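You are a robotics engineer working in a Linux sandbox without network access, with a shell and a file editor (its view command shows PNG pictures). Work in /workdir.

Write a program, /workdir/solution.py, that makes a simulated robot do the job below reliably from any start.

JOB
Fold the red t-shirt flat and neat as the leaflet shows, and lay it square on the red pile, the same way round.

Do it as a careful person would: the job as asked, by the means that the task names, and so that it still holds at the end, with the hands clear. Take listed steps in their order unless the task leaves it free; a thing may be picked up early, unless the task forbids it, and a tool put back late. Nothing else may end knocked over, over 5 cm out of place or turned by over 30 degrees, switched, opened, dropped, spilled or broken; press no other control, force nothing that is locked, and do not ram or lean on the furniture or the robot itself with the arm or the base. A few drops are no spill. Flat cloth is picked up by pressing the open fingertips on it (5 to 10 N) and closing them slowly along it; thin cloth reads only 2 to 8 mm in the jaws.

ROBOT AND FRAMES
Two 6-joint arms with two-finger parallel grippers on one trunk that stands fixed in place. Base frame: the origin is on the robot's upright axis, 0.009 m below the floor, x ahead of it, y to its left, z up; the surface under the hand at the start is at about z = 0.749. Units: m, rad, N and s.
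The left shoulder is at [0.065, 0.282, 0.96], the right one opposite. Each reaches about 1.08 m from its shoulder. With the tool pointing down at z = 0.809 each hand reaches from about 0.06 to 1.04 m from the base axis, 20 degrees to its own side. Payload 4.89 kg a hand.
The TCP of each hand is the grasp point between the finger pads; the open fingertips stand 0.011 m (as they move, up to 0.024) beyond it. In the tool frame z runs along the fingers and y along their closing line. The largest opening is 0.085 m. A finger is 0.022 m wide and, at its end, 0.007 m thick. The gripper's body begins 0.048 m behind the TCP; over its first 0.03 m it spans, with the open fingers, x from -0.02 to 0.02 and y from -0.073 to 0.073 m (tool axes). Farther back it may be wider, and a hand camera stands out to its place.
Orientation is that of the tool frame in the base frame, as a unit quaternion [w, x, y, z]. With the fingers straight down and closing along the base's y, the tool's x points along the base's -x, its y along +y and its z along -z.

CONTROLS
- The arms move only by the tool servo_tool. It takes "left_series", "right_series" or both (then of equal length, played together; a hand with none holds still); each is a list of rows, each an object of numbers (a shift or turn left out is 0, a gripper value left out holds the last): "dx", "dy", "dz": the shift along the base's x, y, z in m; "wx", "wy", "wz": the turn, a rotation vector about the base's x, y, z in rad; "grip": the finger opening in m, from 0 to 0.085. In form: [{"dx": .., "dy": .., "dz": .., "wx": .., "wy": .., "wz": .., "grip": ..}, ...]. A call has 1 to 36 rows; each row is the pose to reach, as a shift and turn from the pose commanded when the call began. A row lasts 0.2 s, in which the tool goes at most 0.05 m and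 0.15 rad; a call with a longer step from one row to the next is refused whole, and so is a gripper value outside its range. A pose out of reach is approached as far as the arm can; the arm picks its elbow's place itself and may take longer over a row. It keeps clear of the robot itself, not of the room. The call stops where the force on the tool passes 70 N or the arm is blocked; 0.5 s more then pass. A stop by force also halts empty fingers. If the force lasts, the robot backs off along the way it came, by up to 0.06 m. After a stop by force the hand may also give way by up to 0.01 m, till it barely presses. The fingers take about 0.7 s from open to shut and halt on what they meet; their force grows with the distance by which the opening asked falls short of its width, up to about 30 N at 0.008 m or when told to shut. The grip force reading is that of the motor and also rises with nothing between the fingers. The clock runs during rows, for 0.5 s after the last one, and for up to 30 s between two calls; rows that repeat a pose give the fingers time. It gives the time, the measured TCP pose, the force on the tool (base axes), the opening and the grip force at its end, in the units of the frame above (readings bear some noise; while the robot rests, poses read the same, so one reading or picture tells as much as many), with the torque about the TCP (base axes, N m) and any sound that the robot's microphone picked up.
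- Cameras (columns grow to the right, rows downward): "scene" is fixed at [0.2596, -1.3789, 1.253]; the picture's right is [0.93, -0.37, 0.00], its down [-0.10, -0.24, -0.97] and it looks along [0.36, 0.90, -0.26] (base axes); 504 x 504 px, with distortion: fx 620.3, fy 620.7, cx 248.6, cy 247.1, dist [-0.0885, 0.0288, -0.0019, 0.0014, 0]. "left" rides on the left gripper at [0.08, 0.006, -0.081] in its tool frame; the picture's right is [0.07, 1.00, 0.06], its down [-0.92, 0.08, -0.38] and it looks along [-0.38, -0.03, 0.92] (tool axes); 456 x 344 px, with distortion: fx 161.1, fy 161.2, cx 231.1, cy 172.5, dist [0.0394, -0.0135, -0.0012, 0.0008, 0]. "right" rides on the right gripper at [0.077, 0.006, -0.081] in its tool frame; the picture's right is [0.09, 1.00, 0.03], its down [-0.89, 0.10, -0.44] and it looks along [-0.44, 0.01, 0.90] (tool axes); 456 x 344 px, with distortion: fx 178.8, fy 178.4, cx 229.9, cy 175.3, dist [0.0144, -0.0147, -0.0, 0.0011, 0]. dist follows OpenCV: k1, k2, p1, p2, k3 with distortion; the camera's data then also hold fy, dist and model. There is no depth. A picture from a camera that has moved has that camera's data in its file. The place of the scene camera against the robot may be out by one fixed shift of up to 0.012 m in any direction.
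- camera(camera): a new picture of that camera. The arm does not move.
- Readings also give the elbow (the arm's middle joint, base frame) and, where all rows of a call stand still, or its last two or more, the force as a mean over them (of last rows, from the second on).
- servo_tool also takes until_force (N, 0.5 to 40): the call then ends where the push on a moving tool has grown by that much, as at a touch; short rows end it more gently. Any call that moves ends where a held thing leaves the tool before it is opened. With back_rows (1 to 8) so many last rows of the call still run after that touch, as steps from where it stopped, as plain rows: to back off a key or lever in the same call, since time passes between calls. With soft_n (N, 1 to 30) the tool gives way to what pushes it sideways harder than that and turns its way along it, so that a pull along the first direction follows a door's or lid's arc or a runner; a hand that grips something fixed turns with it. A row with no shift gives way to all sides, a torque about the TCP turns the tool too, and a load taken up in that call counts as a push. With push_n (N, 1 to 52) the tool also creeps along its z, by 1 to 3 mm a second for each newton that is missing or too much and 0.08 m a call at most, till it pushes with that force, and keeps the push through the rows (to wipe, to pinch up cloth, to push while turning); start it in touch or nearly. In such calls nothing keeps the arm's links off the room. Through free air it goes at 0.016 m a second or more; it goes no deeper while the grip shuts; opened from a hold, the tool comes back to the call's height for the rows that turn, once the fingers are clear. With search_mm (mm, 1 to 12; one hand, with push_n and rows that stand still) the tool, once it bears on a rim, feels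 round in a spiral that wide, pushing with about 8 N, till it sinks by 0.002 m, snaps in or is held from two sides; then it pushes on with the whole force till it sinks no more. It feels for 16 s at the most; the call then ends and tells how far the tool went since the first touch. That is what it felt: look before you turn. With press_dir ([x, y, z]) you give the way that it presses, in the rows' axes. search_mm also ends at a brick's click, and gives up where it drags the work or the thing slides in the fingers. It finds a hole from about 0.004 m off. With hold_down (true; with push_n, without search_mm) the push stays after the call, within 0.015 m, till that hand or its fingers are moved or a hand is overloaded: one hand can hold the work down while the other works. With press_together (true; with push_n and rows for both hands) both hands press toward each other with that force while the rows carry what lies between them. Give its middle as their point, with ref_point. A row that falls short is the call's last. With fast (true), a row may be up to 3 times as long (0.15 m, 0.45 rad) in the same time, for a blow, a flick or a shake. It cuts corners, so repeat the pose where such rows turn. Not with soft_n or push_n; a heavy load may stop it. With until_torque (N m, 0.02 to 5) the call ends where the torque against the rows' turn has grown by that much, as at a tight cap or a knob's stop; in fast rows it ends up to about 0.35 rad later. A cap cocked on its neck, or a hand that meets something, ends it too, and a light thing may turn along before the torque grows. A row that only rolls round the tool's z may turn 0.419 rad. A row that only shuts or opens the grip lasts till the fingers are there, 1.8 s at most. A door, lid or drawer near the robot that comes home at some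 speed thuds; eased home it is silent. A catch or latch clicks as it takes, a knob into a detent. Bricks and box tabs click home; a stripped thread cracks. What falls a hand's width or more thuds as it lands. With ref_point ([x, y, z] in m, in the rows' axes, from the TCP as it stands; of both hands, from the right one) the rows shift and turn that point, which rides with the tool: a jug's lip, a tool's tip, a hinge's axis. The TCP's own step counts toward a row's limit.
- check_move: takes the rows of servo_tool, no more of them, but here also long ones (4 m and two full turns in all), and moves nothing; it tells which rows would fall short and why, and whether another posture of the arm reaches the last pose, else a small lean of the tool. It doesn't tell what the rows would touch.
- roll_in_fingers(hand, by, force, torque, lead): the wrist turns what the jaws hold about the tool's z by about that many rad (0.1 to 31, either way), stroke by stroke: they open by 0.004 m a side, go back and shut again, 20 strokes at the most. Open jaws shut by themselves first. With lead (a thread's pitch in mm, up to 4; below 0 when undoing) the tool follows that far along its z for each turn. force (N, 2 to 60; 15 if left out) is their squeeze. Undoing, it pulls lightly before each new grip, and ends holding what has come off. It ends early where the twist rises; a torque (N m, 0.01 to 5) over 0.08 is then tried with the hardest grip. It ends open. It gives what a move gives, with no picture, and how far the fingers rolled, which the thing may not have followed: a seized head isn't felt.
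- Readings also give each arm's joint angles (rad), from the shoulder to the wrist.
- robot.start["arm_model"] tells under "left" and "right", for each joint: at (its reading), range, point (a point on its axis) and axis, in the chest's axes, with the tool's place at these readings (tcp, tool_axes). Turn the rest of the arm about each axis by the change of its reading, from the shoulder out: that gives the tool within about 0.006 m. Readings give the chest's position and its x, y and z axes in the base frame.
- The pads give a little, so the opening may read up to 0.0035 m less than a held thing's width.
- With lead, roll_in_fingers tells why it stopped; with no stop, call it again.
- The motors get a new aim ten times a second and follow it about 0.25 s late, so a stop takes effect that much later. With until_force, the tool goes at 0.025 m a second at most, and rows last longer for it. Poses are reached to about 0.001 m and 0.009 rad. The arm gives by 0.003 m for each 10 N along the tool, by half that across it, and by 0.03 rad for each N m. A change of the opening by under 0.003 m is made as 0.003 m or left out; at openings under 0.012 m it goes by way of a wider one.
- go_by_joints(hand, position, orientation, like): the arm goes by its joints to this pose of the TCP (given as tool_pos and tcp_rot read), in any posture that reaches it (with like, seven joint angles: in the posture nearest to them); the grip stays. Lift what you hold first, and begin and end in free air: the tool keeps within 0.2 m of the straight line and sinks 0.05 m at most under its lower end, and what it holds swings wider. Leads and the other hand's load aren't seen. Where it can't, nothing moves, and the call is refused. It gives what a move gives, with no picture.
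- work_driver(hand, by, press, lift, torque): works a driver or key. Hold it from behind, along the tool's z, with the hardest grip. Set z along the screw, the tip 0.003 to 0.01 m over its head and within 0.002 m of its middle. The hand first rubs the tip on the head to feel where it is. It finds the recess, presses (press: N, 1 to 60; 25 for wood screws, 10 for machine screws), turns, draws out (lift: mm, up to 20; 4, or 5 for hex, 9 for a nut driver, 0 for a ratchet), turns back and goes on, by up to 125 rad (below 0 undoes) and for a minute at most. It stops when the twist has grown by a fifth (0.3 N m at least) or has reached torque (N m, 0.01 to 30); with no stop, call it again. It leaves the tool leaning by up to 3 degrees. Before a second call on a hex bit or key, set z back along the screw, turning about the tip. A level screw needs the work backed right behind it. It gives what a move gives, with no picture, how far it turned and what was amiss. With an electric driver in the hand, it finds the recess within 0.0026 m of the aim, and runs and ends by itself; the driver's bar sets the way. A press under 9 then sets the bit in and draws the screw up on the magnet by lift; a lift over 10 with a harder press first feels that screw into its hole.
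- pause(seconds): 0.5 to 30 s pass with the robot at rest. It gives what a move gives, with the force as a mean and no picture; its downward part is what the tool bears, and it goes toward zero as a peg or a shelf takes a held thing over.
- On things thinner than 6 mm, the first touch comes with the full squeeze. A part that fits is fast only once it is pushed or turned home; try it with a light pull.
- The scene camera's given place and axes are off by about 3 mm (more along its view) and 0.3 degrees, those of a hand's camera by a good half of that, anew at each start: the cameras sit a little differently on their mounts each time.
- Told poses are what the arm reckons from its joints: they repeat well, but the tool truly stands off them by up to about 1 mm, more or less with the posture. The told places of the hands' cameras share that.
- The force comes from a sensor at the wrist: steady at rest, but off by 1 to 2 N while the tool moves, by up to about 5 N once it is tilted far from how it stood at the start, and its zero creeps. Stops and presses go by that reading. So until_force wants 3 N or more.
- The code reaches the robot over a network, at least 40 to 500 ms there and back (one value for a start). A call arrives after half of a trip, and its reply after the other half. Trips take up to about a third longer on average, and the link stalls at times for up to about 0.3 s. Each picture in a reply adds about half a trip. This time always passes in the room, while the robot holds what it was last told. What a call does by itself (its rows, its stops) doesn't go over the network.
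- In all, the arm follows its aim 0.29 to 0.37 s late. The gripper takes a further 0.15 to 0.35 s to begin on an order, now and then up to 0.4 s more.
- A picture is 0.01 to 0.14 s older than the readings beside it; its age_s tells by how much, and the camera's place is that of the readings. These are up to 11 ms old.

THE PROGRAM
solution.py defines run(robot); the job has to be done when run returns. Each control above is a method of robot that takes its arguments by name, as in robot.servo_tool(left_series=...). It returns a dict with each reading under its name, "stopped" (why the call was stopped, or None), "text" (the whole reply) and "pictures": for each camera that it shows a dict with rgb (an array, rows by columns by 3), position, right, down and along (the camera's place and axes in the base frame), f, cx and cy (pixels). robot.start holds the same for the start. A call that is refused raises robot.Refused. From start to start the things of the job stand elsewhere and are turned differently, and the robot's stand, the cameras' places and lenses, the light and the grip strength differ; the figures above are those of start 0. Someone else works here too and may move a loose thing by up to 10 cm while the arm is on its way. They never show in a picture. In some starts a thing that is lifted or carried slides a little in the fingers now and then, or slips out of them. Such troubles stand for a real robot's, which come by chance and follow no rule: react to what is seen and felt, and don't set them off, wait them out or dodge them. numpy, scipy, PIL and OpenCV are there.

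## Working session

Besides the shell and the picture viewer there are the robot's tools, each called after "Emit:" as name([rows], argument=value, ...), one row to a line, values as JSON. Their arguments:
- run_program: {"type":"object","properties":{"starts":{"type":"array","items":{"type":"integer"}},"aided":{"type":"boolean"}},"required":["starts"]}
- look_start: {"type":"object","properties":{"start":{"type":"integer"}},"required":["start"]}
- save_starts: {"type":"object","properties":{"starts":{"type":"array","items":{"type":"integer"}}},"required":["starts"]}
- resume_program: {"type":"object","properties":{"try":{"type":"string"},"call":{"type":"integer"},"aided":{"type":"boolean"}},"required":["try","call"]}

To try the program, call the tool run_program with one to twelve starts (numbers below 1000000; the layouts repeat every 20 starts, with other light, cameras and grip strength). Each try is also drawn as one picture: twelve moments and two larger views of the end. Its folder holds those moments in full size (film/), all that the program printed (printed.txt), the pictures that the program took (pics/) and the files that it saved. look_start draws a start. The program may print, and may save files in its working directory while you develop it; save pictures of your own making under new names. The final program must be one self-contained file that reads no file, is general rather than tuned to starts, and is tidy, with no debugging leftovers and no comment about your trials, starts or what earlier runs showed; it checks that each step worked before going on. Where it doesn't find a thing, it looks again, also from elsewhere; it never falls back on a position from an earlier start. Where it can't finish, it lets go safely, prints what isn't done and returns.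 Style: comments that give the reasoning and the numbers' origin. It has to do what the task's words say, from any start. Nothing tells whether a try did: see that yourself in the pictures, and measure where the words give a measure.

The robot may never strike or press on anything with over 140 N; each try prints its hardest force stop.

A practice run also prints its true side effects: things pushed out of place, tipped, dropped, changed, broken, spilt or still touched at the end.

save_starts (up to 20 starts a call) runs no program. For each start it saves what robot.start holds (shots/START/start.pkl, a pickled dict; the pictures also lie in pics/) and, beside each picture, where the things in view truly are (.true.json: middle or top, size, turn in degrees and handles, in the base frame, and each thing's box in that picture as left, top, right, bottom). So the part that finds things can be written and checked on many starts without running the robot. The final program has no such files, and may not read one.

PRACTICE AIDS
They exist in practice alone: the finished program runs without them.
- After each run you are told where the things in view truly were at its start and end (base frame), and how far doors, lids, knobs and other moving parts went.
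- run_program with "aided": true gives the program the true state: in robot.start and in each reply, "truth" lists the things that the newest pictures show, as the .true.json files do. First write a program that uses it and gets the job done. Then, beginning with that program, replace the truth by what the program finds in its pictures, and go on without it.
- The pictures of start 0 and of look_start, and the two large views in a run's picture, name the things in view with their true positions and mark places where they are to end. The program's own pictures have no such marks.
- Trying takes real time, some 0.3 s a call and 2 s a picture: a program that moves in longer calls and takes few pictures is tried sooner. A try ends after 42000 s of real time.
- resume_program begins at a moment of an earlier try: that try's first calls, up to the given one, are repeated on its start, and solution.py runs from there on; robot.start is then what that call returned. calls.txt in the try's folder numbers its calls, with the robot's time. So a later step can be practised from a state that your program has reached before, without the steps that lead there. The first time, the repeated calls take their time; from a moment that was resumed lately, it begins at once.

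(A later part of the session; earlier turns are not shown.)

```bash
cd /workdir && ls && wc -l src/* && cat build.sh && cat src/a_head.py && cat src/b_vision.py
```

```text
__pycache__
build.sh
cal.py
cfg.py
chain.py
dry.py
ed.py
edges.py
ends.py
endview.py
env.py
hemc.py
lg.sh
mk
mkroom.py
mock.py
mockall.sh
mvs.py
off.py
pics
probes.py
prof.py
queue.txt
rooms.pkl
rooms_old.pkl
roomview.py
runs
sheet.py
shot.py
shots
sights.py
solution.py
src
src_bak1
src_bak2
src_bak3
stands.py
start0
t1.py
t2.py
t_col.py
t_far.py
t_feas.py
t_fit.py
t_p2.py
t_pile.py
t_rooms.py
t_see.py
t_steps.py
t_survey.py
t_tips.py
tools.py
truths.pkl
v
    84 src/a_head.py
   241 src/b_vision.py
    66 src/base0.py
   477 src/c_arms.py
   147 src/d_shirt.py
    46 src/dev.py
    11 src/e1.py
    11 src/e2.py
    81 src/e3.py
     8 src/e4.py
   160 src/e_scout.py
   138 src/f_moves.py
   617 src/g_job.py
    16 src/x1.py
    47 src/x2.py
    18 src/x3.py
    40 src/x4.py
    32 src/x5.py
    19 src/x6.py
    38 src/x7.py
  2297 total
#!/bin/bash
cd /workdir/src; cat a_head.py b_vision.py c_arms.py d_shirt.py e_scout.py f_moves.py g_job.py "$@" > ../solution.py; python3 -m py_compile ../solution.py
"""Fold the red t-shirt as the leaflet shows and lay it on the pile."""
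import contextlib
import functools
import itertools

import cv2
import numpy as np
from scipy import ndimage, optimize
from scipy.spatial import cKDTree
from scipy.spatial.transform import Rotation

HANDS = ('left', 'right')
SIDE = {'left': 1, 'right': -1}

# Sizes of the things, in m, as the cameras measure them.
TABLE_SIZE = (0.70, 1.20)
LEAFLET_SIZE = (0.193, 0.42)
LEAFLET_HEIGHT = 0.265
LEAFLET_LEAN = 0.135           # how far its top edge stands behind its foot
ROUGH_TABLE_Z = 0.745          # the task's figure; good to 15 mm, so it is then felt


class Setback(Exception):
    """A step did not work, but looking again and going on may mend it."""


class GiveUp(Exception):
    """The job cannot be finished."""


# ---------------------------------------------------------------- plane geometry

def unit(v):
    return np.asarray(v, float) / np.linalg.norm(v)


def dot(a, b):
    return np.einsum('...i,...i', a, b)


def heading(angle):
    return np.array([np.cos(angle), np.sin(angle)])


def angle_of(v):
    return np.arctan2(v[1], v[0])


def wrap(angle):
    return (angle + np.pi) % (2 * np.pi) - np.pi


def left_of(v):
    return np.array([-v[1], v[0]])


class Frame:
    """A place and a heading on the table; with a size, the rectangle around it."""

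    def __init__(self, centre, angle, size=(0, 0)):
        self.centre = np.array(centre, float)
        self.angle = float(angle)
        self.size = np.array(size, float)
        self.axes = np.array([heading(angle), left_of(heading(angle))])

    def coordinates(self, points):
        points = np.asarray(points)
        x, y = points[..., 0] - self.centre[0], points[..., 1] - self.centre[1]
        return [x * axis[0] + y * axis[1] for axis in self.axes]

    def local(self, points):
        return np.stack(self.coordinates(points), -1)

    def world(self, points):
        return np.asarray(points) @ self.axes + self.centre

    def outside(self, points):
        """Distance of points from the rectangle, below zero within it."""
        x, y = (np.abs(part) - size / 2 for part, size in zip(self.coordinates(points), self.size))
        return np.where((x > 0) & (y > 0), np.sqrt(x * x + y * y), np.maximum(x, y))

    def corners(self):
        return self.world(self.size / 2 * [[1, 1], [-1, 1], [-1, -1], [1, -1]])


# ---------------------------------------------------------------- pictures

def project(picture, points):
    """Pixel column and row of base-frame points, and whether the picture holds them."""
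    axes = np.array([picture['right'], picture['down'], picture['along']], float)
    seen = (points - np.asarray(picture['position'])) @ axes.T
    depth = np.maximum(seen[..., 2], 1e-3)
    x, y = seen[..., 0] / depth, seen[..., 1] / depth
    k1, k2, p1, p2, k3 = picture.get('dist', (0,) * 5)
    r2 = x * x + y * y
    gain = 1 + r2 * (k1 + r2 * (k2 + r2 * k3))
    col = picture['cx'] + picture['f'] * (x * gain + 2 * p1 * x * y + p2 * (r2 + 2 * x * x))
    row = picture['cy'] + picture.get('fy', picture['f']) * (
        y * gain + p1 * (r2 + 2 * y * y) + 2 * p2 * x * y)
    rows, cols = picture['rgb'].shape[:2]
    # Far off the axis the lens polynomial turns back into the picture.
    steady = 1 + r2 * (3 * k1 + 5 * k2 * r2) > 0.3
    return col, row, steady & (r2 < 5) & (col > 1) & (col < cols - 2) & (row > 1) & (row < rows - 2)


class Grid:
    """A square of cells on the table, on which pictures are redrawn as seen from above."""

    def __init__(self, centre, half, cell):
        self.origin = np.asarray(centre, float) - half
        self.cell = cell
        steps = np.arange(int(2 * half / cell))
        self.xy = self.place(np.stack(np.meshgrid(steps, steps), -1))

    def place(self, pixels):
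        return self.origin + np.asarray(pixels) * self.cell

    def read(self, image, points):
        pixels = np.rint((points - self.origin) / self.cell).astype(int).clip(0, len(image) - 1)
        return image[pixels[..., 1], pixels[..., 0]]

    def draw(self, picture, z):
        """The picture's colours on the plane at height z, and which cells it truly shows."""
        points = np.dstack([self.xy, np.full(self.xy.shape[:2], z)])
        col, row, shown = project(picture, points)
        col, row = (np.where(shown, m, 0).astype(np.float32) for m in (col, row))
        if 'hidden' in picture:
            shown &= cv2.remap(picture['hidden'], col, row, cv2.INTER_NEAREST) == 0
        return cv2.remap(picture['rgb'].astype(np.float32), col, row, cv2.INTER_LINEAR), shown

    def outline(self, mask):
        """The rim of a blob, anticlockwise, in steps of 2 mm."""
        rims, _ = cv2.findContours(mask.astype(np.uint8), cv2.RETR_EXTERNAL, cv2.CHAIN_APPROX_NONE)
        rim = max(rims, key=cv2.contourArea)
        if cv2.contourArea(rim, oriented=True) < 0:
            rim = rim[::-1]
        return resample(ndimage.gaussian_filter1d(self.place(rim[:, 0]), 1.2, axis=0, mode='wrap'))


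RIM_STEP = 0.002


def resample(polygon):
    closed = np.vstack([polygon, polygon[:1]])
    run = np.r_[0, np.cumsum(np.linalg.norm(np.diff(closed, axis=0), axis=1))]
    at = np.arange(0, run[-1] - RIM_STEP / 2, RIM_STEP)
    return np.stack([np.interp(at, run, closed[:, k]) for k in (0, 1)], 1)


def balanced(colours, where):
    """Colours divided by the table's own grey, which takes out each camera's cast."""
    sample = colours[where] + 1
    ratio = sample[:, 0] / sample[:, 1]
    return (colours + 1) / np.median(sample[ratio <= 1.15 * np.percentile(ratio, 15)], axis=0)


def cloth(colours):
    """Where a shirt is. Its excess of red is 0.35 to 0.6 and that of grey things about 0, in
    light or shade; a pixel that is half shirt and half table has 0.2."""
    red, weakest = colours[..., 0], colours[..., 1:].min(-1)
    return (red - weakest) / (red + weakest) > 0.21


def yellow(colours, on_cloth):
    """Where the pizza print is: its hue lies 15 to 35 degrees from the cloth's toward yellow."""
    red, green, blue = np.moveaxis(colours, -1, 0)
    hue = np.degrees(np.arctan2(np.sqrt(3) * (green - blue), 2 * red - green - blue))
    return ndimage.binary_opening(on_cloth & (hue > np.median(hue[on_cloth]) + 11))


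def lettering(colours, on_cloth):
    """Where the white lettering is: nearly as bright as the table, and far brighter than the cloth."""
    green = colours[..., 1]
    inside = ndimage.binary_erosion(ndimage.binary_fill_holes(on_cloth), iterations=3)
    return ndimage.binary_opening(inside & (green > max(0.8, 1.7 * np.median(green[on_cloth]))))


def cloth_from_above(grid, pictures, z, within):
    """Cells that are cloth in every picture that shows them, how many do, and where any shows print.

    What stands above the plane is drawn in a different place by each picture, so the
    common part is the footprint.
    """
    common = within.copy()
    count = np.zeros(within.shape, int)
    printed = np.zeros((2, *within.shape), bool)
    for picture in pictures:
        colours, shown = grid.draw(picture, z)
        if (shown & within).sum() > 500:
            colours = balanced(colours, shown & within)
            on_cloth = cloth(colours) & shown & within
            common &= ndimage.binary_fill_holes(on_cloth) | ~shown
            count += shown
            if on_cloth.any():
                printed |= [yellow(colours, on_cloth), lettering(colours, on_cloth)]
    return common & (count > 0), count, printed


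def blobs(mask, least):
    labels, n = ndimage.label(mask)
    sizes = np.bincount(labels.ravel())
    return [labels == k for k in range(1, n + 1) if sizes[k] >= least]


def edge_tensor(grid, pictures, z):
    """Strength and direction of edges on the plane z, as a mean over the pictures.

    Edges that truly lie at this height coincide and add up. Each counts as 1 at most, so
    that a faint rim weighs as much as black print.
    """
    total, count = 0, 0
    for picture in pictures:
        colours, shown = grid.draw(picture, z)
        shown = ndimage.binary_erosion(shown, iterations=4)
        level = cv2.GaussianBlur(np.log(colours + 10), (0, 0), 1.0)
        gy, gx = np.gradient(level, axis=(0, 1))
        tensor = np.stack([(gx * gx).sum(-1), (gx * gy).sum(-1), (gy * gy).sum(-1)], -1)
        tensor /= (tensor[..., 0] + tensor[..., 2] + 0.03 ** 2)[..., None]
        total = total + tensor * shown[..., None]
        count = count + shown
    return (total / np.maximum(count, 2)[..., None]).astype(np.float32)


def edges_across(tensor, angle):
    """How much more the edges run across this heading than along it."""
    return (tensor[..., 0] - tensor[..., 2]) * np.cos(2 * angle) + 2 * tensor[..., 1] * np.sin(2 * angle)


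def lattice(*ranges):
    return np.stack(np.meshgrid(*ranges, indexing='ij'), -1)


def find_table(pictures, z, on_table):
    """The table's rectangle: of those around a point on it, the one with most edge under its rim.

    Its first axis is the short one and points away from the robot.
    """
    grid = Grid(on_table, 1.1, 0.005)
    tensor = edge_tensor(grid, pictures, z)
    steps = np.arange(-220, 221) * grid.cell
    deep, wide = np.rint(np.array(TABLE_SIZE) / 2 / grid.cell).astype(int)
    cells = lattice(steps, steps)
    around_point = (np.abs(cells) < np.array(TABLE_SIZE) / 2 - 0.05).all(-1)

    def best_at(angle):
        frame = Frame(on_table, angle)
        across = edges_across(grid.read(tensor, frame.world(cells)), angle)
        long_rim = ndimage.uniform_filter1d(across, 2 * wide, axis=1) * wide
        short_rim = -ndimage.uniform_filter1d(across, 2 * deep, axis=0) * deep
        score = (np.roll(long_rim, deep, 0) + np.roll(long_rim, -deep, 0)
                 + np.roll(short_rim, wide, 1) + np.roll(short_rim, -wide, 1)) * around_point
        k = np.unravel_index(score.argmax(), score.shape)
        return score[k], angle, frame.world(cells[k])

    rough = max(best_at(a)[:2] for a in np.radians(np.arange(-90, 90, 1.5)))[1]
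    _, angle, centre = max((best_at(rough + a) for a in np.radians(np.arange(-1, 1.1, 0.25))),
                           key=lambda found: found[0])
    return Frame(centre, angle if heading(angle) @ centre > 0 else wrap(angle + np.pi), TABLE_SIZE)


def bare_table(grid, pictures, z, table):
    """Cells that most pictures show as smooth and of the table's grey."""
    within = table.outside(grid.xy) < -0.01
    votes = np.zeros(within.shape)
    for picture in pictures:
        colours, shown = grid.draw(picture, z)
        if (shown & within).mean() > 0.3 * within.mean():
            level = np.log(cv2.GaussianBlur(balanced(colours, shown & within), (0, 0), 0.8))
            spread = cv2.morphologyEx(level, cv2.MORPH_GRADIENT, np.ones((7, 7))).max(-1)
            plain = shown & (spread < 0.16) & (np.abs(level).max(-1) < 0.3)
            plain = ndimage.binary_dilation(ndimage.binary_opening(plain, iterations=4), np.ones((7, 7)))
            votes += shown * (plain - 0.45)
    return votes >= 0


def find_leaflet(pictures, z, table):
    """The leaflet's footprint, its first axis pointing from its face to its back, or None.

    It stands where neither bare table nor cloth is seen; the four edges of its leaning face
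    then fix it.
    """
    grid = Grid(table.centre, 0.75, 0.005)
    within = table.outside(grid.xy) < 0
    shirts = ndimage.binary_opening(cloth_from_above(grid, pictures, z, within)[0], iterations=8)
    covered = within & ~bare_table(grid, pictures, z, table) & ~ndimage.binary_dilation(shirts, iterations=5)
    levels = np.linspace(0, 1, 7)
    tensors = [edge_tensor(grid, pictures, z + f * LEAFLET_HEIGHT) for f in levels]
    depth, width = LEAFLET_SIZE
    along = np.linspace(-0.48, 0.48, 15) * width
    area = lattice(np.linspace(-0.45, 0.3, 5) * depth, along[::2]).reshape(-1, 2)
    centres = grid.xy[ndimage.uniform_filter(covered.astype(float), 25) > 0.7]
    best = (0, None)
    for angle in np.radians(np.arange(0, 360, 2.5)):
        turn = Frame((0, 0), angle)
        cover = grid.read(covered, centres[:, None] + turn.world(area)).mean(1)
        likely, score = centres[cover > 0.75], 30 * cover[cover > 0.75]
        if not len(likely):
            continue
        for f, tensor in zip(levels, tensors):
            back = f * LEAFLET_LEAN - depth / 2
            if f in (0, 1):
                offsets, strength = [(back, a) for a in along], edges_across(tensor, angle)
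            else:
                offsets, strength = [(back, -width / 2), (back, width / 2)], tensor[..., 0] + tensor[..., 2]
            score += grid.read(strength, likely[:, None] + turn.world(offsets)).sum(1)
        if score.max() > best[0]:
            best = (score.max(), Frame(likely[score.argmax()], angle, LEAFLET_SIZE))
    return best[1]


def find_shirts(pictures, z, table=None):
    """Rough middles of the two largest masses of cloth, the pile last: it shows the whole print.

    Until the table is known, two pictures must agree, which rules out red things in the room.
    """
    grid = Grid((0.75, 0), 0.9, 0.004)
    if table:
        within, agreeing = table.outside(grid.xy) < 0.02, 1
    else:
        within, agreeing = (grid.xy[..., 0] > 0.2) & (np.linalg.norm(grid.xy, axis=-1) < 1.35), 2
    common, count, printed = cloth_from_above(grid, pictures, z + 0.02, within)
    found = blobs(ndimage.binary_opening(common & (count >= agreeing), iterations=4), 0.014 / grid.cell ** 2)
    found = sorted(sorted(found, key=np.sum)[-2:], key=lambda blob: printed[:, blob].mean())
    return [grid.xy[blob].mean(0) for blob in found]
```

```bash
cd /workdir && cat src/c_arms.py
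```

```text
# ---------------------------------------------------------------- the arms' shape and reach
#
# A pose is six numbers: the place of the shut fingertips, the yaw of the line along which
# the fingers close (0: along y), and the level direction in which the fingers lean, as long
# as their angle from the vertical. Blending such numbers never winds the wrist the long way.

# Lengths between the joint axes, from robot.start['arm_model'].
UPPER_ARM, FOREARM, WRIST_INSET, WRIST_LINK, WRIST_TO_TCP = 0.425, 0.392, 0.134, 0.100, 0.242
TCP_TO_TIP = 0.024
REACH = UPPER_ARM + FOREARM - 0.008     # short of the straight elbow, where the arm crawls
FULL_LENGTH = np.hypot(REACH + np.hypot(WRIST_TO_TCP + TCP_TO_TIP, WRIST_LINK), WRIST_INSET)
ROLL_RANGE = 2.9                        # the last joint ends at 3.05 rad
BALLS = np.array([0.06, 0.06, 0.06, 0.07, 0.07, 0.05, 0.05, 0.05,    # upper arm, elbow, forearm
                  0.06, 0.06, 0.06, 0.05, 0.045,                     # wrist and gripper body
                  0.03, 0.026, 0.026, 0.02])                         # camera, knuckles, fingers
# The robot keeps an arm 3 cm off the other's upper arm, and a gripper 5.5 cm.
GUARD = np.outer(np.arange(len(BALLS)) < 4, np.where(np.arange(len(BALLS)) < 11, 0.03, 0.055))
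NEAREST = BALLS + BALLS[:, None] + np.maximum(GUARD, GUARD.T)
UP = np.array([0, 0, 1.0])


def rotation_of(poses):
    """The tool's axes as columns: turned by the yaw while pointing down, then leaned."""
    yaw, lean = poses[..., 3], poses[..., 4:]
    angle = np.hypot(lean[..., :1], lean[..., 1:])
    fingers = np.concatenate([lean * np.sinc(angle / np.pi), -np.cos(angle)], -1)
    closing = np.stack([-np.sin(yaw), np.cos(yaw), 0 * yaw], -1)
    closing -= dot(closing, fingers)[..., None] * (fingers - UP) / (1 + np.cos(angle))
    return np.stack([np.cross(closing, fingers), closing, fingers], -1)


def pose_from(tcp, rotation):
    fingers = rotation[:, 2]
    slope = np.hypot(*fingers[:2])
    pose = np.r_[tcp + TCP_TO_TIP * fingers, 0, fingers[:2] * np.arctan2(slope, -fingers[2]) / max(slope, 1e-9)]
    rest = rotation_of(pose).T @ rotation
    pose[3] = -angle_of(rest[:, 0])
    return pose


def pose_at(xy, z, closing, lean=(0, 0)):
    """The pose with the fingertips at a place, closing along a level direction."""
    return np.r_[xy, z, angle_of(closing) - np.pi / 2, lean]


def raised(pose, by):
    return pose + np.r_[0, 0, by, 0, 0, 0]


def withdrawn(poses):
    """Where hands go after letting go: back along their fingers, then up."""
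    back = np.array(poses)
    back[..., :3] -= 0.045 * rotation_of(back)[..., 2]
    return np.stack([back, raised(back, 0.08)], -2)


def tip_rise(opening):
    """How far open fingertips stand back from shut ones: 13 mm wide open, on 57 mm links."""
    return 0.057 - np.sqrt(0.057 ** 2 - (opening / 2 - 0.0063) ** 2)


class Arm:
    """Where an arm's links are in a pose, elbow up."""

    def __init__(self, hand, start):
        self.side = SIDE[hand]
        self.base = np.add(start['arm_model'][hand]['point'][0], start['chest position'])

    def shape(self, poses):
        """Middles of balls that cover the arm, its overreach, and its joints' spare travel."""
        rotation = rotation_of(poses)
        tool_x, tool_y, tool_z = np.moveaxis(rotation, -1, 0)
        tip = poses[..., :3]
        wrist = tip - (WRIST_TO_TCP + TCP_TO_TIP) * tool_z
        out = wrist - self.base
        radius = np.maximum(np.hypot(out[..., 0], out[..., 1]), 0.14)
        bearing = np.arctan2(out[..., 1], out[..., 0]) + self.side * np.arcsin(WRIST_INSET / radius)
        ahead = np.stack([np.cos(bearing), np.sin(bearing), 0 * bearing], -1)
        across = np.cross(UP, ahead)
        link = np.cross(tool_z, across)
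        off_singular = np.sqrt(dot(link, link))
        link /= np.maximum(off_singular, 1e-6)[..., None]
        knee = wrist - WRIST_LINK * link
        run, rise = dot(knee - self.base, ahead), knee[..., 2] - self.base[2]
        span = np.hypot(run, rise)
        lift = np.arctan2(rise, run) + np.arccos(np.clip(
            (UPPER_ARM ** 2 + span ** 2 - FOREARM ** 2) / (2 * UPPER_ARM * span), -1, 1))
        upper = UPPER_ARM * (np.cos(lift)[..., None] * ahead + np.sin(lift)[..., None] * UP)
        inset = -self.side * WRIST_INSET * across
        elbow, end = self.base + upper, knee - inset
        balls = [self.base + inset + f * upper for f in (0.05, 0.38, 0.7, 1)]
        balls += [elbow + f * (end - elbow) for f in (0, 0.25, 0.5, 0.75, 1)]
        balls += [knee, wrist, tip - 0.19 * tool_z, tip - 0.12 * tool_z, tip - 0.11 * tool_z + 0.085 * tool_x,
                  tip - 0.075 * tool_z + 0.04 * tool_y, tip - 0.075 * tool_z - 0.04 * tool_y, tip - 0.02 * tool_z]
        roll = np.arctan2(-dot(link, tool_y), -dot(link, tool_x))
        wound = poses[..., 3] - bearing
        roll = wound + wrap(roll - wound)
        balls = np.stack(balls, -2)
        off_trunk = np.sqrt(balls[..., 0] ** 2 + balls[..., 1] ** 2) - BALLS - np.where(balls[..., 2] < 1.1, 0.1, 0.04)
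        spare = np.minimum.reduce([span - 0.25, radius - 0.25, 0.3 * (off_singular - 0.45),
                                   0.3 * (ROLL_RANGE - np.abs(roll)), off_trunk.min(-1)])
        return balls, span - REACH, spare

    def drawn_in(self, poses, margin=0):
        """The poses, each brought toward the shoulder by as much as it is out of reach."""
        poses = np.array(poses, float)
        for _ in range(4):
            out = poses[..., :2] - self.base[:2]
            over = np.maximum(self.shape(poses)[1] + margin, 0)
            poses[..., :2] -= out * (over / np.linalg.norm(out, axis=-1))[..., None]
        return poses


def gap_between(balls, other):
    apart = np.sqrt(np.abs((balls ** 2).sum(-1)[..., :, None] + (other ** 2).sum(-1)[..., None, :]
                           - 2 * balls @ np.swapaxes(other, -1, -2)))
    return (apart - NEAREST).min((-1, -2))


class Room:
    """What has been found out about the table and the things on it."""

    def __init__(self):
        self.z = ROUGH_TABLE_Z
        self.table = self.leaflet = self.pile = None
        self.pile_height = 0.065

    @contextlib.contextmanager
    def imagine(self, **things):
        """Plan as if these things stood otherwise."""
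        known = dict(vars(self))
        vars(self).update(things)
        try:
            yield
        finally:

    def gap(self, balls):
        """The least clearance of an arm from the things; fingers may touch table and pile."""
        height = balls[..., 2] - self.z
        gap = (height - BALLS)[..., :-1].min(-1) + 0.015
        if self.pile:
            apart = np.maximum(self.pile.outside(balls), height - self.pile_height + 0.015)
            gap = np.minimum(gap, (apart - BALLS)[..., :-1].min(-1))
            # Tall furniture stands 0.12 m beyond the table's end that is farther from the pile;
            # beside the robot its handles halve that distance.
            ahead, aside = self.table.coordinates(balls)
            beyond = -np.sign(self.table.local(self.pile.centre)[1]) * aside - TABLE_SIZE[1] / 2
            gap = np.minimum(gap, (np.where(ahead < -0.55, 0.06, 0.12) - beyond - BALLS).min(-1))
        if self.leaflet:
            behind_foot = self.leaflet.coordinates(balls)[0] + LEAFLET_SIZE[0] / 2
            off_face = (height * LEAFLET_LEAN - behind_foot * LEAFLET_HEIGHT) / np.hypot(LEAFLET_LEAN, LEAFLET_HEIGHT)
            apart = np.maximum.reduce([self.leaflet.outside(balls), height - LEAFLET_HEIGHT, off_face])
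            gap = np.minimum(gap, (apart - BALLS).min(-1) - 0.015)
        return gap

    def clear(self, points):
        """How far points on the table are from the pile and the leaflet."""
        return np.minimum(self.pile.outside(points), self.leaflet.outside(points) - 0.01)

    def free(self, points):
        """How far they are from those and from the table's rim."""
        return np.minimum(-self.table.outside(points), self.clear(points))

    def spots(self, margin):
        """Places on the table, 3 cm apart, with that much free room around them."""
        spots = self.table.world(lattice(*(np.arange(-size / 2, size / 2, 0.03) for size in TABLE_SIZE)))
        return spots[self.free(spots) > margin]


# ---------------------------------------------------------------- choosing hands and leans

IMPOSSIBLE = 100.0
LEVEL_LEANS = np.radians(sorted(range(-64, 65, 8), key=abs))
FREE_LEANS = np.array([[0, 0]] + [np.radians(tilt) * heading(a) for tilt in (12, 25, 40, 58)
                                  for a in np.radians(np.arange(0, 360, 36))])
LONGEST_LEAN = np.arctan2(WRIST_TO_TCP + TCP_TO_TIP, WRIST_LINK)    # puts the hand in line with the arm
STRETCHES = np.array([0.25, 0.45, 0.6, 0.75, 0.88, 1])              # shares of the way to that lean


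def tightness(gap):
    """The cost of a clearance: nothing from 4 cm on, and prohibitive below zero."""
    return np.where(gap < 0, IMPOSSIBLE * (1 - gap), (np.maximum(0.04 - gap, 0) / 0.04) ** 2)


class Planner:
    """Fits wished-for tracks of poses to the arms.

    Fingers that press on the table must both touch it, so in a track's `pressed` stages a
    hand may lean only about its closing line; in the others any way. A hand may also be
    turned by half a turn, and by `turns` where the closing line is not critical.
    """

    def __init__(self, arms, room):
        self.arms, self.room = arms, room

    def choices(self, hand, tracks, pressed, turn):
        """For tracks (..., stage, 6): poses (..., stage, lean, 6), their balls and their costs."""
        arm = self.arms[hand]
        tracks = np.array(tracks, float)
        yaw = np.unwrap(tracks[..., 3], axis=-1) + turn
        out = tracks[..., :2] - arm.base[:2]
        wound = yaw - np.arctan2(out[..., 1], out[..., 0]) - 0.2 * arm.side
        middle = (wound.max(-1, keepdims=True) + wound.min(-1, keepdims=True)) / 2
        tracks[..., 3] = yaw + wrap(middle) - middle
        longest = LONGEST_LEAN * out / np.linalg.norm(out, axis=-1, keepdims=True) - tracks[..., 4:]
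        leans = np.concatenate([np.broadcast_to(FREE_LEANS, tracks.shape[:-1] + FREE_LEANS.shape),
                                STRETCHES[:, None] * longest[..., None, :]], -2)
        level = np.resize(LEVEL_LEANS, leans.shape[-2])[:, None]
        weight, on_table = np.ones((tracks.shape[-2], 1)), np.ones(leans.shape[:-1])
        for stage in pressed:
            leans[..., stage, :, :] = level * np.moveaxis(heading(tracks[..., stage, 3]), 0, -1)[..., None, :]
            weight[stage] = 8
            on_table[..., stage, :] = -4 * self.room.table.outside(tracks[..., stage, None, :])
        poses = np.repeat(tracks[..., None, :], leans.shape[-2], -2)
        poses[..., 4:] += leans
        balls, over, spare = arm.shape(poses)
        gap = np.minimum.reduce([self.room.gap(balls), spare, -4 * over, on_table])
        return poses, balls, tightness(gap) + weight * (leans ** 2).sum(-1)

    def at_arms_length(self, tracks):
        """Which of many sets of tracks (set, track, stage, 6) stay within the arms' full length."""
        near = {hand: np.linalg.norm(tracks[..., :3] - arm.base, axis=-1).max(-1) < FULL_LENGTH
                for hand, arm in self.arms.items()}
        return np.any([np.all([near[hand][:, k] for k, hand in enumerate(order)], 0)
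                       for order in itertools.permutations(HANDS, tracks.shape[1])], 0)

    def alone(self, hand, tracks, pressed=(0,), turns=(0,)):
        """The cost of many tracks (..., stage, 6) for an arm, if the other were not there."""
        return np.min([self.choices(hand, tracks, pressed, turn + half)[2].min(-1).sum(-1) + 3 * turn ** 2
                       for turn in turns for half in (0, np.pi)], 0)

    def rough_cost(self, tracks, **options):
        """The cost of many sets of tracks (set, track, stage, 6), the arms taken one by one."""
        cost = {hand: self.alone(hand, tracks, **options) for hand in HANDS}
        return np.min([sum(cost[hand][:, k] for k, hand in enumerate(order))
                       for order in itertools.permutations(HANDS, np.shape(tracks)[1])], 0)

    def plan(self, tracks, pressed=(0,), turns=(0,), orders=None, held=False):
        """The cheapest way to follow one or two tracks: its cost, and poses for each hand.

        `orders` lists which hands may take the tracks. With `held`, the yaws stay as given.
        """
        best = (np.inf, None)
        for order in orders or itertools.permutations(HANDS, len(tracks)):
            ways = []
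            for hand, track in zip(order, tracks):
                found = [(3 * turn ** 2, *self.choices(hand, track, pressed, turn + half))
                         for turn in turns for half in ((0,) if held else (0, np.pi))]
                ways.append([(way[0] + way[3].min(-1).sum(), *way) for way in found])
            for pair in sorted(itertools.product(*ways), key=lambda pair: sum(way[0] for way in pair))[:12]:
                if sum(way[0] for way in pair) >= best[0] or best[1] and max(way[0] for way in pair) > IMPOSSIBLE:
                    break
                cost, poses = self.together(order, [way[2:] for way in pair])
                cost += sum(way[1] for way in pair)
                if cost < best[0]:
                    best = (cost, dict(zip(order, poses)))
        return best

    def gap(self, order, poses):
        """The least clearance of these hands in poses (hand, ..., 6), from all that limits them."""
        shapes = [self.arms[hand].shape(part) for hand, part in zip(order, poses)]
        gaps = [np.minimum.reduce([self.room.gap(balls), spare, -4 * over]) for balls, over, spare in shapes]
        return np.minimum.reduce(gaps + [gap_between(shapes[0][0], other[0]) for other in shapes[1:]])

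    def together(self, order, ways):
        """Stage by stage, the leans that keep the arms apart, on the way too, and change least."""
        total, chosen = 0, []
        extra = np.zeros((len(ways), 1, 2))
        stages = len(ways[0][0])
        for stage in range(stages):
            poses, balls, costs = (np.array([way[k][stage] for way in ways]) for k in range(3))
            leans = poses[..., 4:] - poses[:, :1, 4:]
            costs += 0.5 * ((leans - extra) ** 2).sum(-1)
            for thorough in (False, True):
                if thorough:
                    joint = costs[0] if len(ways) == 1 else (
                        costs[0][:, None] + costs[1] + tightness(gap_between(balls[0][:, None], balls[1])))
                    picks = np.array(np.unravel_index(np.argsort(joint, axis=None)[:40], joint.shape))
                else:
                    picks = costs.argmin(1, keepdims=True)
                ends = np.take_along_axis(poses, picks[..., None], 1)[:, :, None]
                before = chosen[-1][:, None, None] if chosen else ends
                passed = before + (ends - before) * np.linspace(0.2, 1, 5)[:, None]
                if chosen and stage == stages - 1:
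                    away = [self.arms[hand].drawn_in(withdrawn(end[:, 0]), 0.01) for hand, end in zip(order, ends)]
                    passed = np.concatenate([passed, away], 2)
                gap = self.gap(order, passed).min(-1)
                cost = np.take_along_axis(costs, picks, 1).sum(0) + tightness(gap)
                if gap[0] > 0.035 or costs.min(1).max() > IMPOSSIBLE:
                    break
            total += cost.min()
            extra = np.take_along_axis(leans, picks[:, cost.argmin(), None, None], 1)
            chosen.append(ends[:, cost.argmin(), 0])
            if total > IMPOSSIBLE:
                break
        return total, np.swapaxes(chosen, 0, 1)


# ---------------------------------------------------------------- moving and looking

ROW_SHIFT, ROW_TURN, CALL_ROWS = 0.044, 0.14, 36      # just inside servo_tool's limits
WIDE_OPEN = 0.085
PRESS_N = 7                                           # the task asks for 5 to 10 N on cloth


class Hands:
    """The robot's controls in terms of poses."""

    def __init__(self, robot, room):
        self.robot, self.room = robot, room
        self.arms = {hand: Arm(hand, robot.start) for hand in HANDS}
        self.pose = {}
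        self.note(robot.start)
        # A picture is clear from its top edge to the fingertips, 30 degrees ahead of the tool's
        # axis. This is how far ahead of that axis the middle of the clear part lies.
        self.squint = {}
        for hand in HANDS:
            camera = robot.start['pictures'][hand]
            pitch = np.arcsin(-rotation_of(self.pose[hand])[:, 0] @ camera['along'])
            self.squint[hand] = (np.radians(30) + pitch - np.arctan2(camera['cy'], camera['f'])) / 2

    def note(self, reply):
        self.reply = reply
        for hand in HANDS:
            rotation = Rotation.from_quat(np.roll(reply[hand + '_tcp_rot'], -1)).as_matrix()
            # Of the yaws a whole turn apart, only one lies within the last joint's range.
            pose = pose_from(np.array(reply[hand + '_tool_pos']), rotation)
            poses = pose + np.outer((0, 1, -1), (0, 0, 0, 2 * np.pi, 0, 0))
            self.pose[hand] = poses[self.arms[hand].shape(poses)[2].argmax()]

    def width(self, hand):
        return self.reply[hand + '_width']

    def force(self, hand):
        return np.array(self.reply[hand + '_ft_force'])

    def home(self, hand):
        """Where a hand waits: as far out to its own side as the room allows."""
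        arm = self.arms[hand]
        poses = np.array([np.r_[arm.base + [0.42, aside * arm.side, 0.17], 0, 0, 0]
                          for aside in np.arange(0.03 if self.room.pile else -WRIST_INSET, -0.26, -0.02)])
        return poses[np.minimum(self.room.gap(arm.shape(poses)[0]), 0.04).argmax()]

    def blend(self, tracks, pace=ROW_SHIFT):
        """Poses row by row from where the hands are through the stages of their tracks."""
        stops = np.array([np.vstack([self.pose[hand], track]) for hand, track in tracks.items()])
        paces = np.broadcast_to(pace, stops.shape[1] - 1)
        rows = []
        for k, step in enumerate(paces):
            leg = stops[:, k + 1] - stops[:, k]
            turn = np.hypot(leg[:, 3], np.linalg.norm(leg[:, 4:], axis=1)).max() * 1.15
            count = int(np.ceil(max(np.linalg.norm(leg[:, :3], axis=1).max() / step,
                                    turn / (ROW_TURN * max(1, step / ROW_SHIFT)), 1)))
            rows += [stops[:, k] + leg * (n + 1) / count for n in range(count)]
        return dict(zip(tracks, np.swapaxes(rows, 0, 1)))

    def play(self, rows, grip=None, **options):
        """Run rows of poses; `grip` is one opening or one for each row. True if a touch ended it."""
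        count = len(next(iter(rows.values())))
        for first in range(0, count, CALL_ROWS):
            part = slice(first, first + CALL_ROWS)
            series = {}
            for hand, poses in rows.items():
                poses = np.vstack([self.pose[hand], poses[part]])
                rotation = rotation_of(poses)
                tcp = poses[:, :3] - TCP_TO_TIP * rotation[:, :, 2]
                steps = np.c_[tcp[1:] - tcp[0], Rotation.from_matrix(rotation[1:] @ rotation[0].T).as_rotvec()]
                if grip is not None:
                    steps = np.c_[steps, np.broadcast_to(grip, count)[part]]
                series[hand + '_series'] = [dict(zip(('dx', 'dy', 'dz', 'wx', 'wy', 'wz', 'grip'), step))
                                            for step in steps.tolist()]
            try:
                self.note(self.robot.servo_tool(**series, **options))
            except self.robot.Refused as refusal:
                raise Setback(f'a move was refused: {refusal}')
            stopped = self.reply['stopped']
            if stopped and 'as much as was asked' in stopped:
                return True
            if stopped:
                raise Setback(stopped)
            short = max(np.linalg.norm(self.pose[hand][:3] - poses[part][-1][:3]) for hand, poses in rows.items())
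            if short > 0.015 and 'push_n' not in options:
                raise Setback(f'a hand fell short by {short:.3f} m')
        return False

    def follow(self, tracks, pace=ROW_SHIFT, grip=None, **options):
        if np.max(pace) > ROW_SHIFT:
            options['fast'] = True
        return self.play(self.blend(tracks, pace), grip, **options)

    def clearance(self, rows):
        """The least gap along rows of poses, for the arms against each other and the things."""
        shapes = [self.arms[hand].shape(np.atleast_2d(rows.get(hand, self.pose[hand]))) for hand in HANDS]
        return min(gap_between(shapes[0][0], shapes[1][0]).min(),
                   *(min(self.room.gap(balls).min(), spare.min() + 0.02) for balls, _, spare in shapes))

    def go(self, goals, grip=None, then=None):
        """Bring empty hands to poses through free air. A hand with no goal makes way, also for
        the tracks `then` that are to follow."""
        goals = dict(goals)
        for hand in HANDS:
            if hand not in goals:
                other, = goals
                ahead = self.blend({other: np.vstack([goals[other], *(then or {}).values()])})[other]
                crowded = gap_between(self.arms[other].shape(ahead)[0], self.arms[hand].shape(self.pose[hand])[0])
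                goals[hand] = self.home(hand) if crowded.min() < 0.08 else self.pose[hand]
        best = (-np.inf, None)
        for height, *styles in itertools.product((0.13, 0.34), *[('direct', 'early', 'late', 'by home')] * 2):
            tracks = {}
            for hand, style in zip(HANDS, styles):
                leave, arrive = (raised(pose, max(0, self.room.z + height - pose[2]))
                                 for pose in (self.pose[hand], goals[hand]))
                middle = {'direct': (leave + arrive) / 2, 'early': arrive, 'late': leave,
                          'by home': self.home(hand)}[style]
                tracks[hand] = [leave, middle, arrive, goals[hand]]
            rows = {hand: self.arms[hand].drawn_in(poses) for hand, poses in self.blend(tracks, 0.04).items()}
            worth = min(self.clearance(rows), 0.03) - 2e-4 * len(rows['left'])
            if worth > best[0]:
                best = (worth, rows)
        if self.clearance(best[1]) < min(self.clearance({}), 0) - 0.015:
            log('noway', self.pose, goals, self.clearance(best[1]), self.clearance(goals))
            raise Setback('no clear way for the hands')
        self.play(best[1], grip)

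    def picture(self, hand):
        """A picture from a hand's camera, with a mask of what the robot itself hides in it."""
        picture = dict(self.robot.camera(camera=hand)['pictures'][hand])
        rows, cols = picture['rgb'].shape[:2]
        pixels = np.stack(np.meshgrid(np.arange(1.5, cols, 4), np.arange(1.5, rows, 4)), -1)
        lens = np.array([[picture['f'], 0, picture['cx']], [0, picture.get('fy', picture['f']), picture['cy']], [0, 0, 1]])
        flat = cv2.undistortPoints(pixels.reshape(-1, 1, 2), lens, np.array(picture.get('dist', (0,) * 5), float))[:, 0]
        rays = np.c_[flat, np.ones(len(flat))] @ np.array([picture['right'], picture['down'], picture['along']])
        rays /= np.linalg.norm(rays, axis=1, keepdims=True)
        # Its own fingers hide all beyond the line from the lens over the fingertips' edge.
        rotation = rotation_of(self.pose[hand])
        to_edge = (self.pose[hand][:3] - picture['position']) @ rotation + [0.015, 0, 0.002]
        in_tool = rays @ rotation
        hidden = in_tool[:, 0] * to_edge[2] < in_tool[:, 2] * to_edge[0]
        for other in HANDS:
            balls = self.arms[other].shape(self.pose[other])[0] - picture['position']
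            for ball, radius in list(zip(balls, BALLS + 0.025))[:9 if other == hand else None]:
                hidden |= rays @ ball > np.sqrt(max(ball @ ball - radius ** 2, 0))
        picture['hidden'] = cv2.resize(hidden.reshape(pixels.shape[:2]).astype(np.uint8), (cols, rows),
                                       interpolation=cv2.INTER_NEAREST)
        return picture

    def viewpoint(self, hand, target, height, over=None):
        """A pose from which a hand's camera sees the target from as nearly above `over` as the
        arm allows, and its cost."""
        arm = self.arms[hand]
        over = target if over is None else over
        out = unit(over - arm.base[:2])
        back, turn, tilt, higher = lattice(np.arange(-0.06, 0.7, 0.03), np.radians([0, 25, -25, 50, -50]),
                                           np.radians([0, 7]), [0, 0.08, 0.16]).reshape(-1, 4).T
        lens = np.c_[over - back[:, None] * out, self.room.z + height + higher]
        yaw = angle_of(out) + turn
        aim = target - lens[:, :2]
        slope = np.maximum(np.linalg.norm(aim, axis=1), 1e-6)
        lean = aim * (np.arctan2(slope, height + higher) / slope)[:, None] + (heading(yaw) * (tilt - self.squint[hand])).T
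        poses = np.c_[lens, yaw, lean]
        poses[:, :3] += rotation_of(poses) @ [-0.078, 0, 0.105]
        balls, too_far, spare = arm.shape(poses)
        cost = (0.1 * tightness(np.minimum.reduce([self.room.gap(balls), spare, -4 * too_far]))
                + np.abs(back) + 0.02 * np.abs(turn) + 0.3 * tilt + 0.6 * higher)
        return cost.min(), poses[cost.argmin()]

    def look(self, target, height, over=None, hands=HANDS):
        """A picture of a place on the table, taken by the hand that has the better view."""
        views = {hand: self.viewpoint(hand, target, height, over) for hand in hands}
        hand = min(views, key=lambda hand: views[hand][0] + 0.05 * np.linalg.norm(views[hand][1][:3] - self.home(hand)[:3]))
        goals = {other: self.home(other) for other in HANDS}
        goals[hand] = views[hand][1]
        self.go(goals)
        return self.picture(hand)
```

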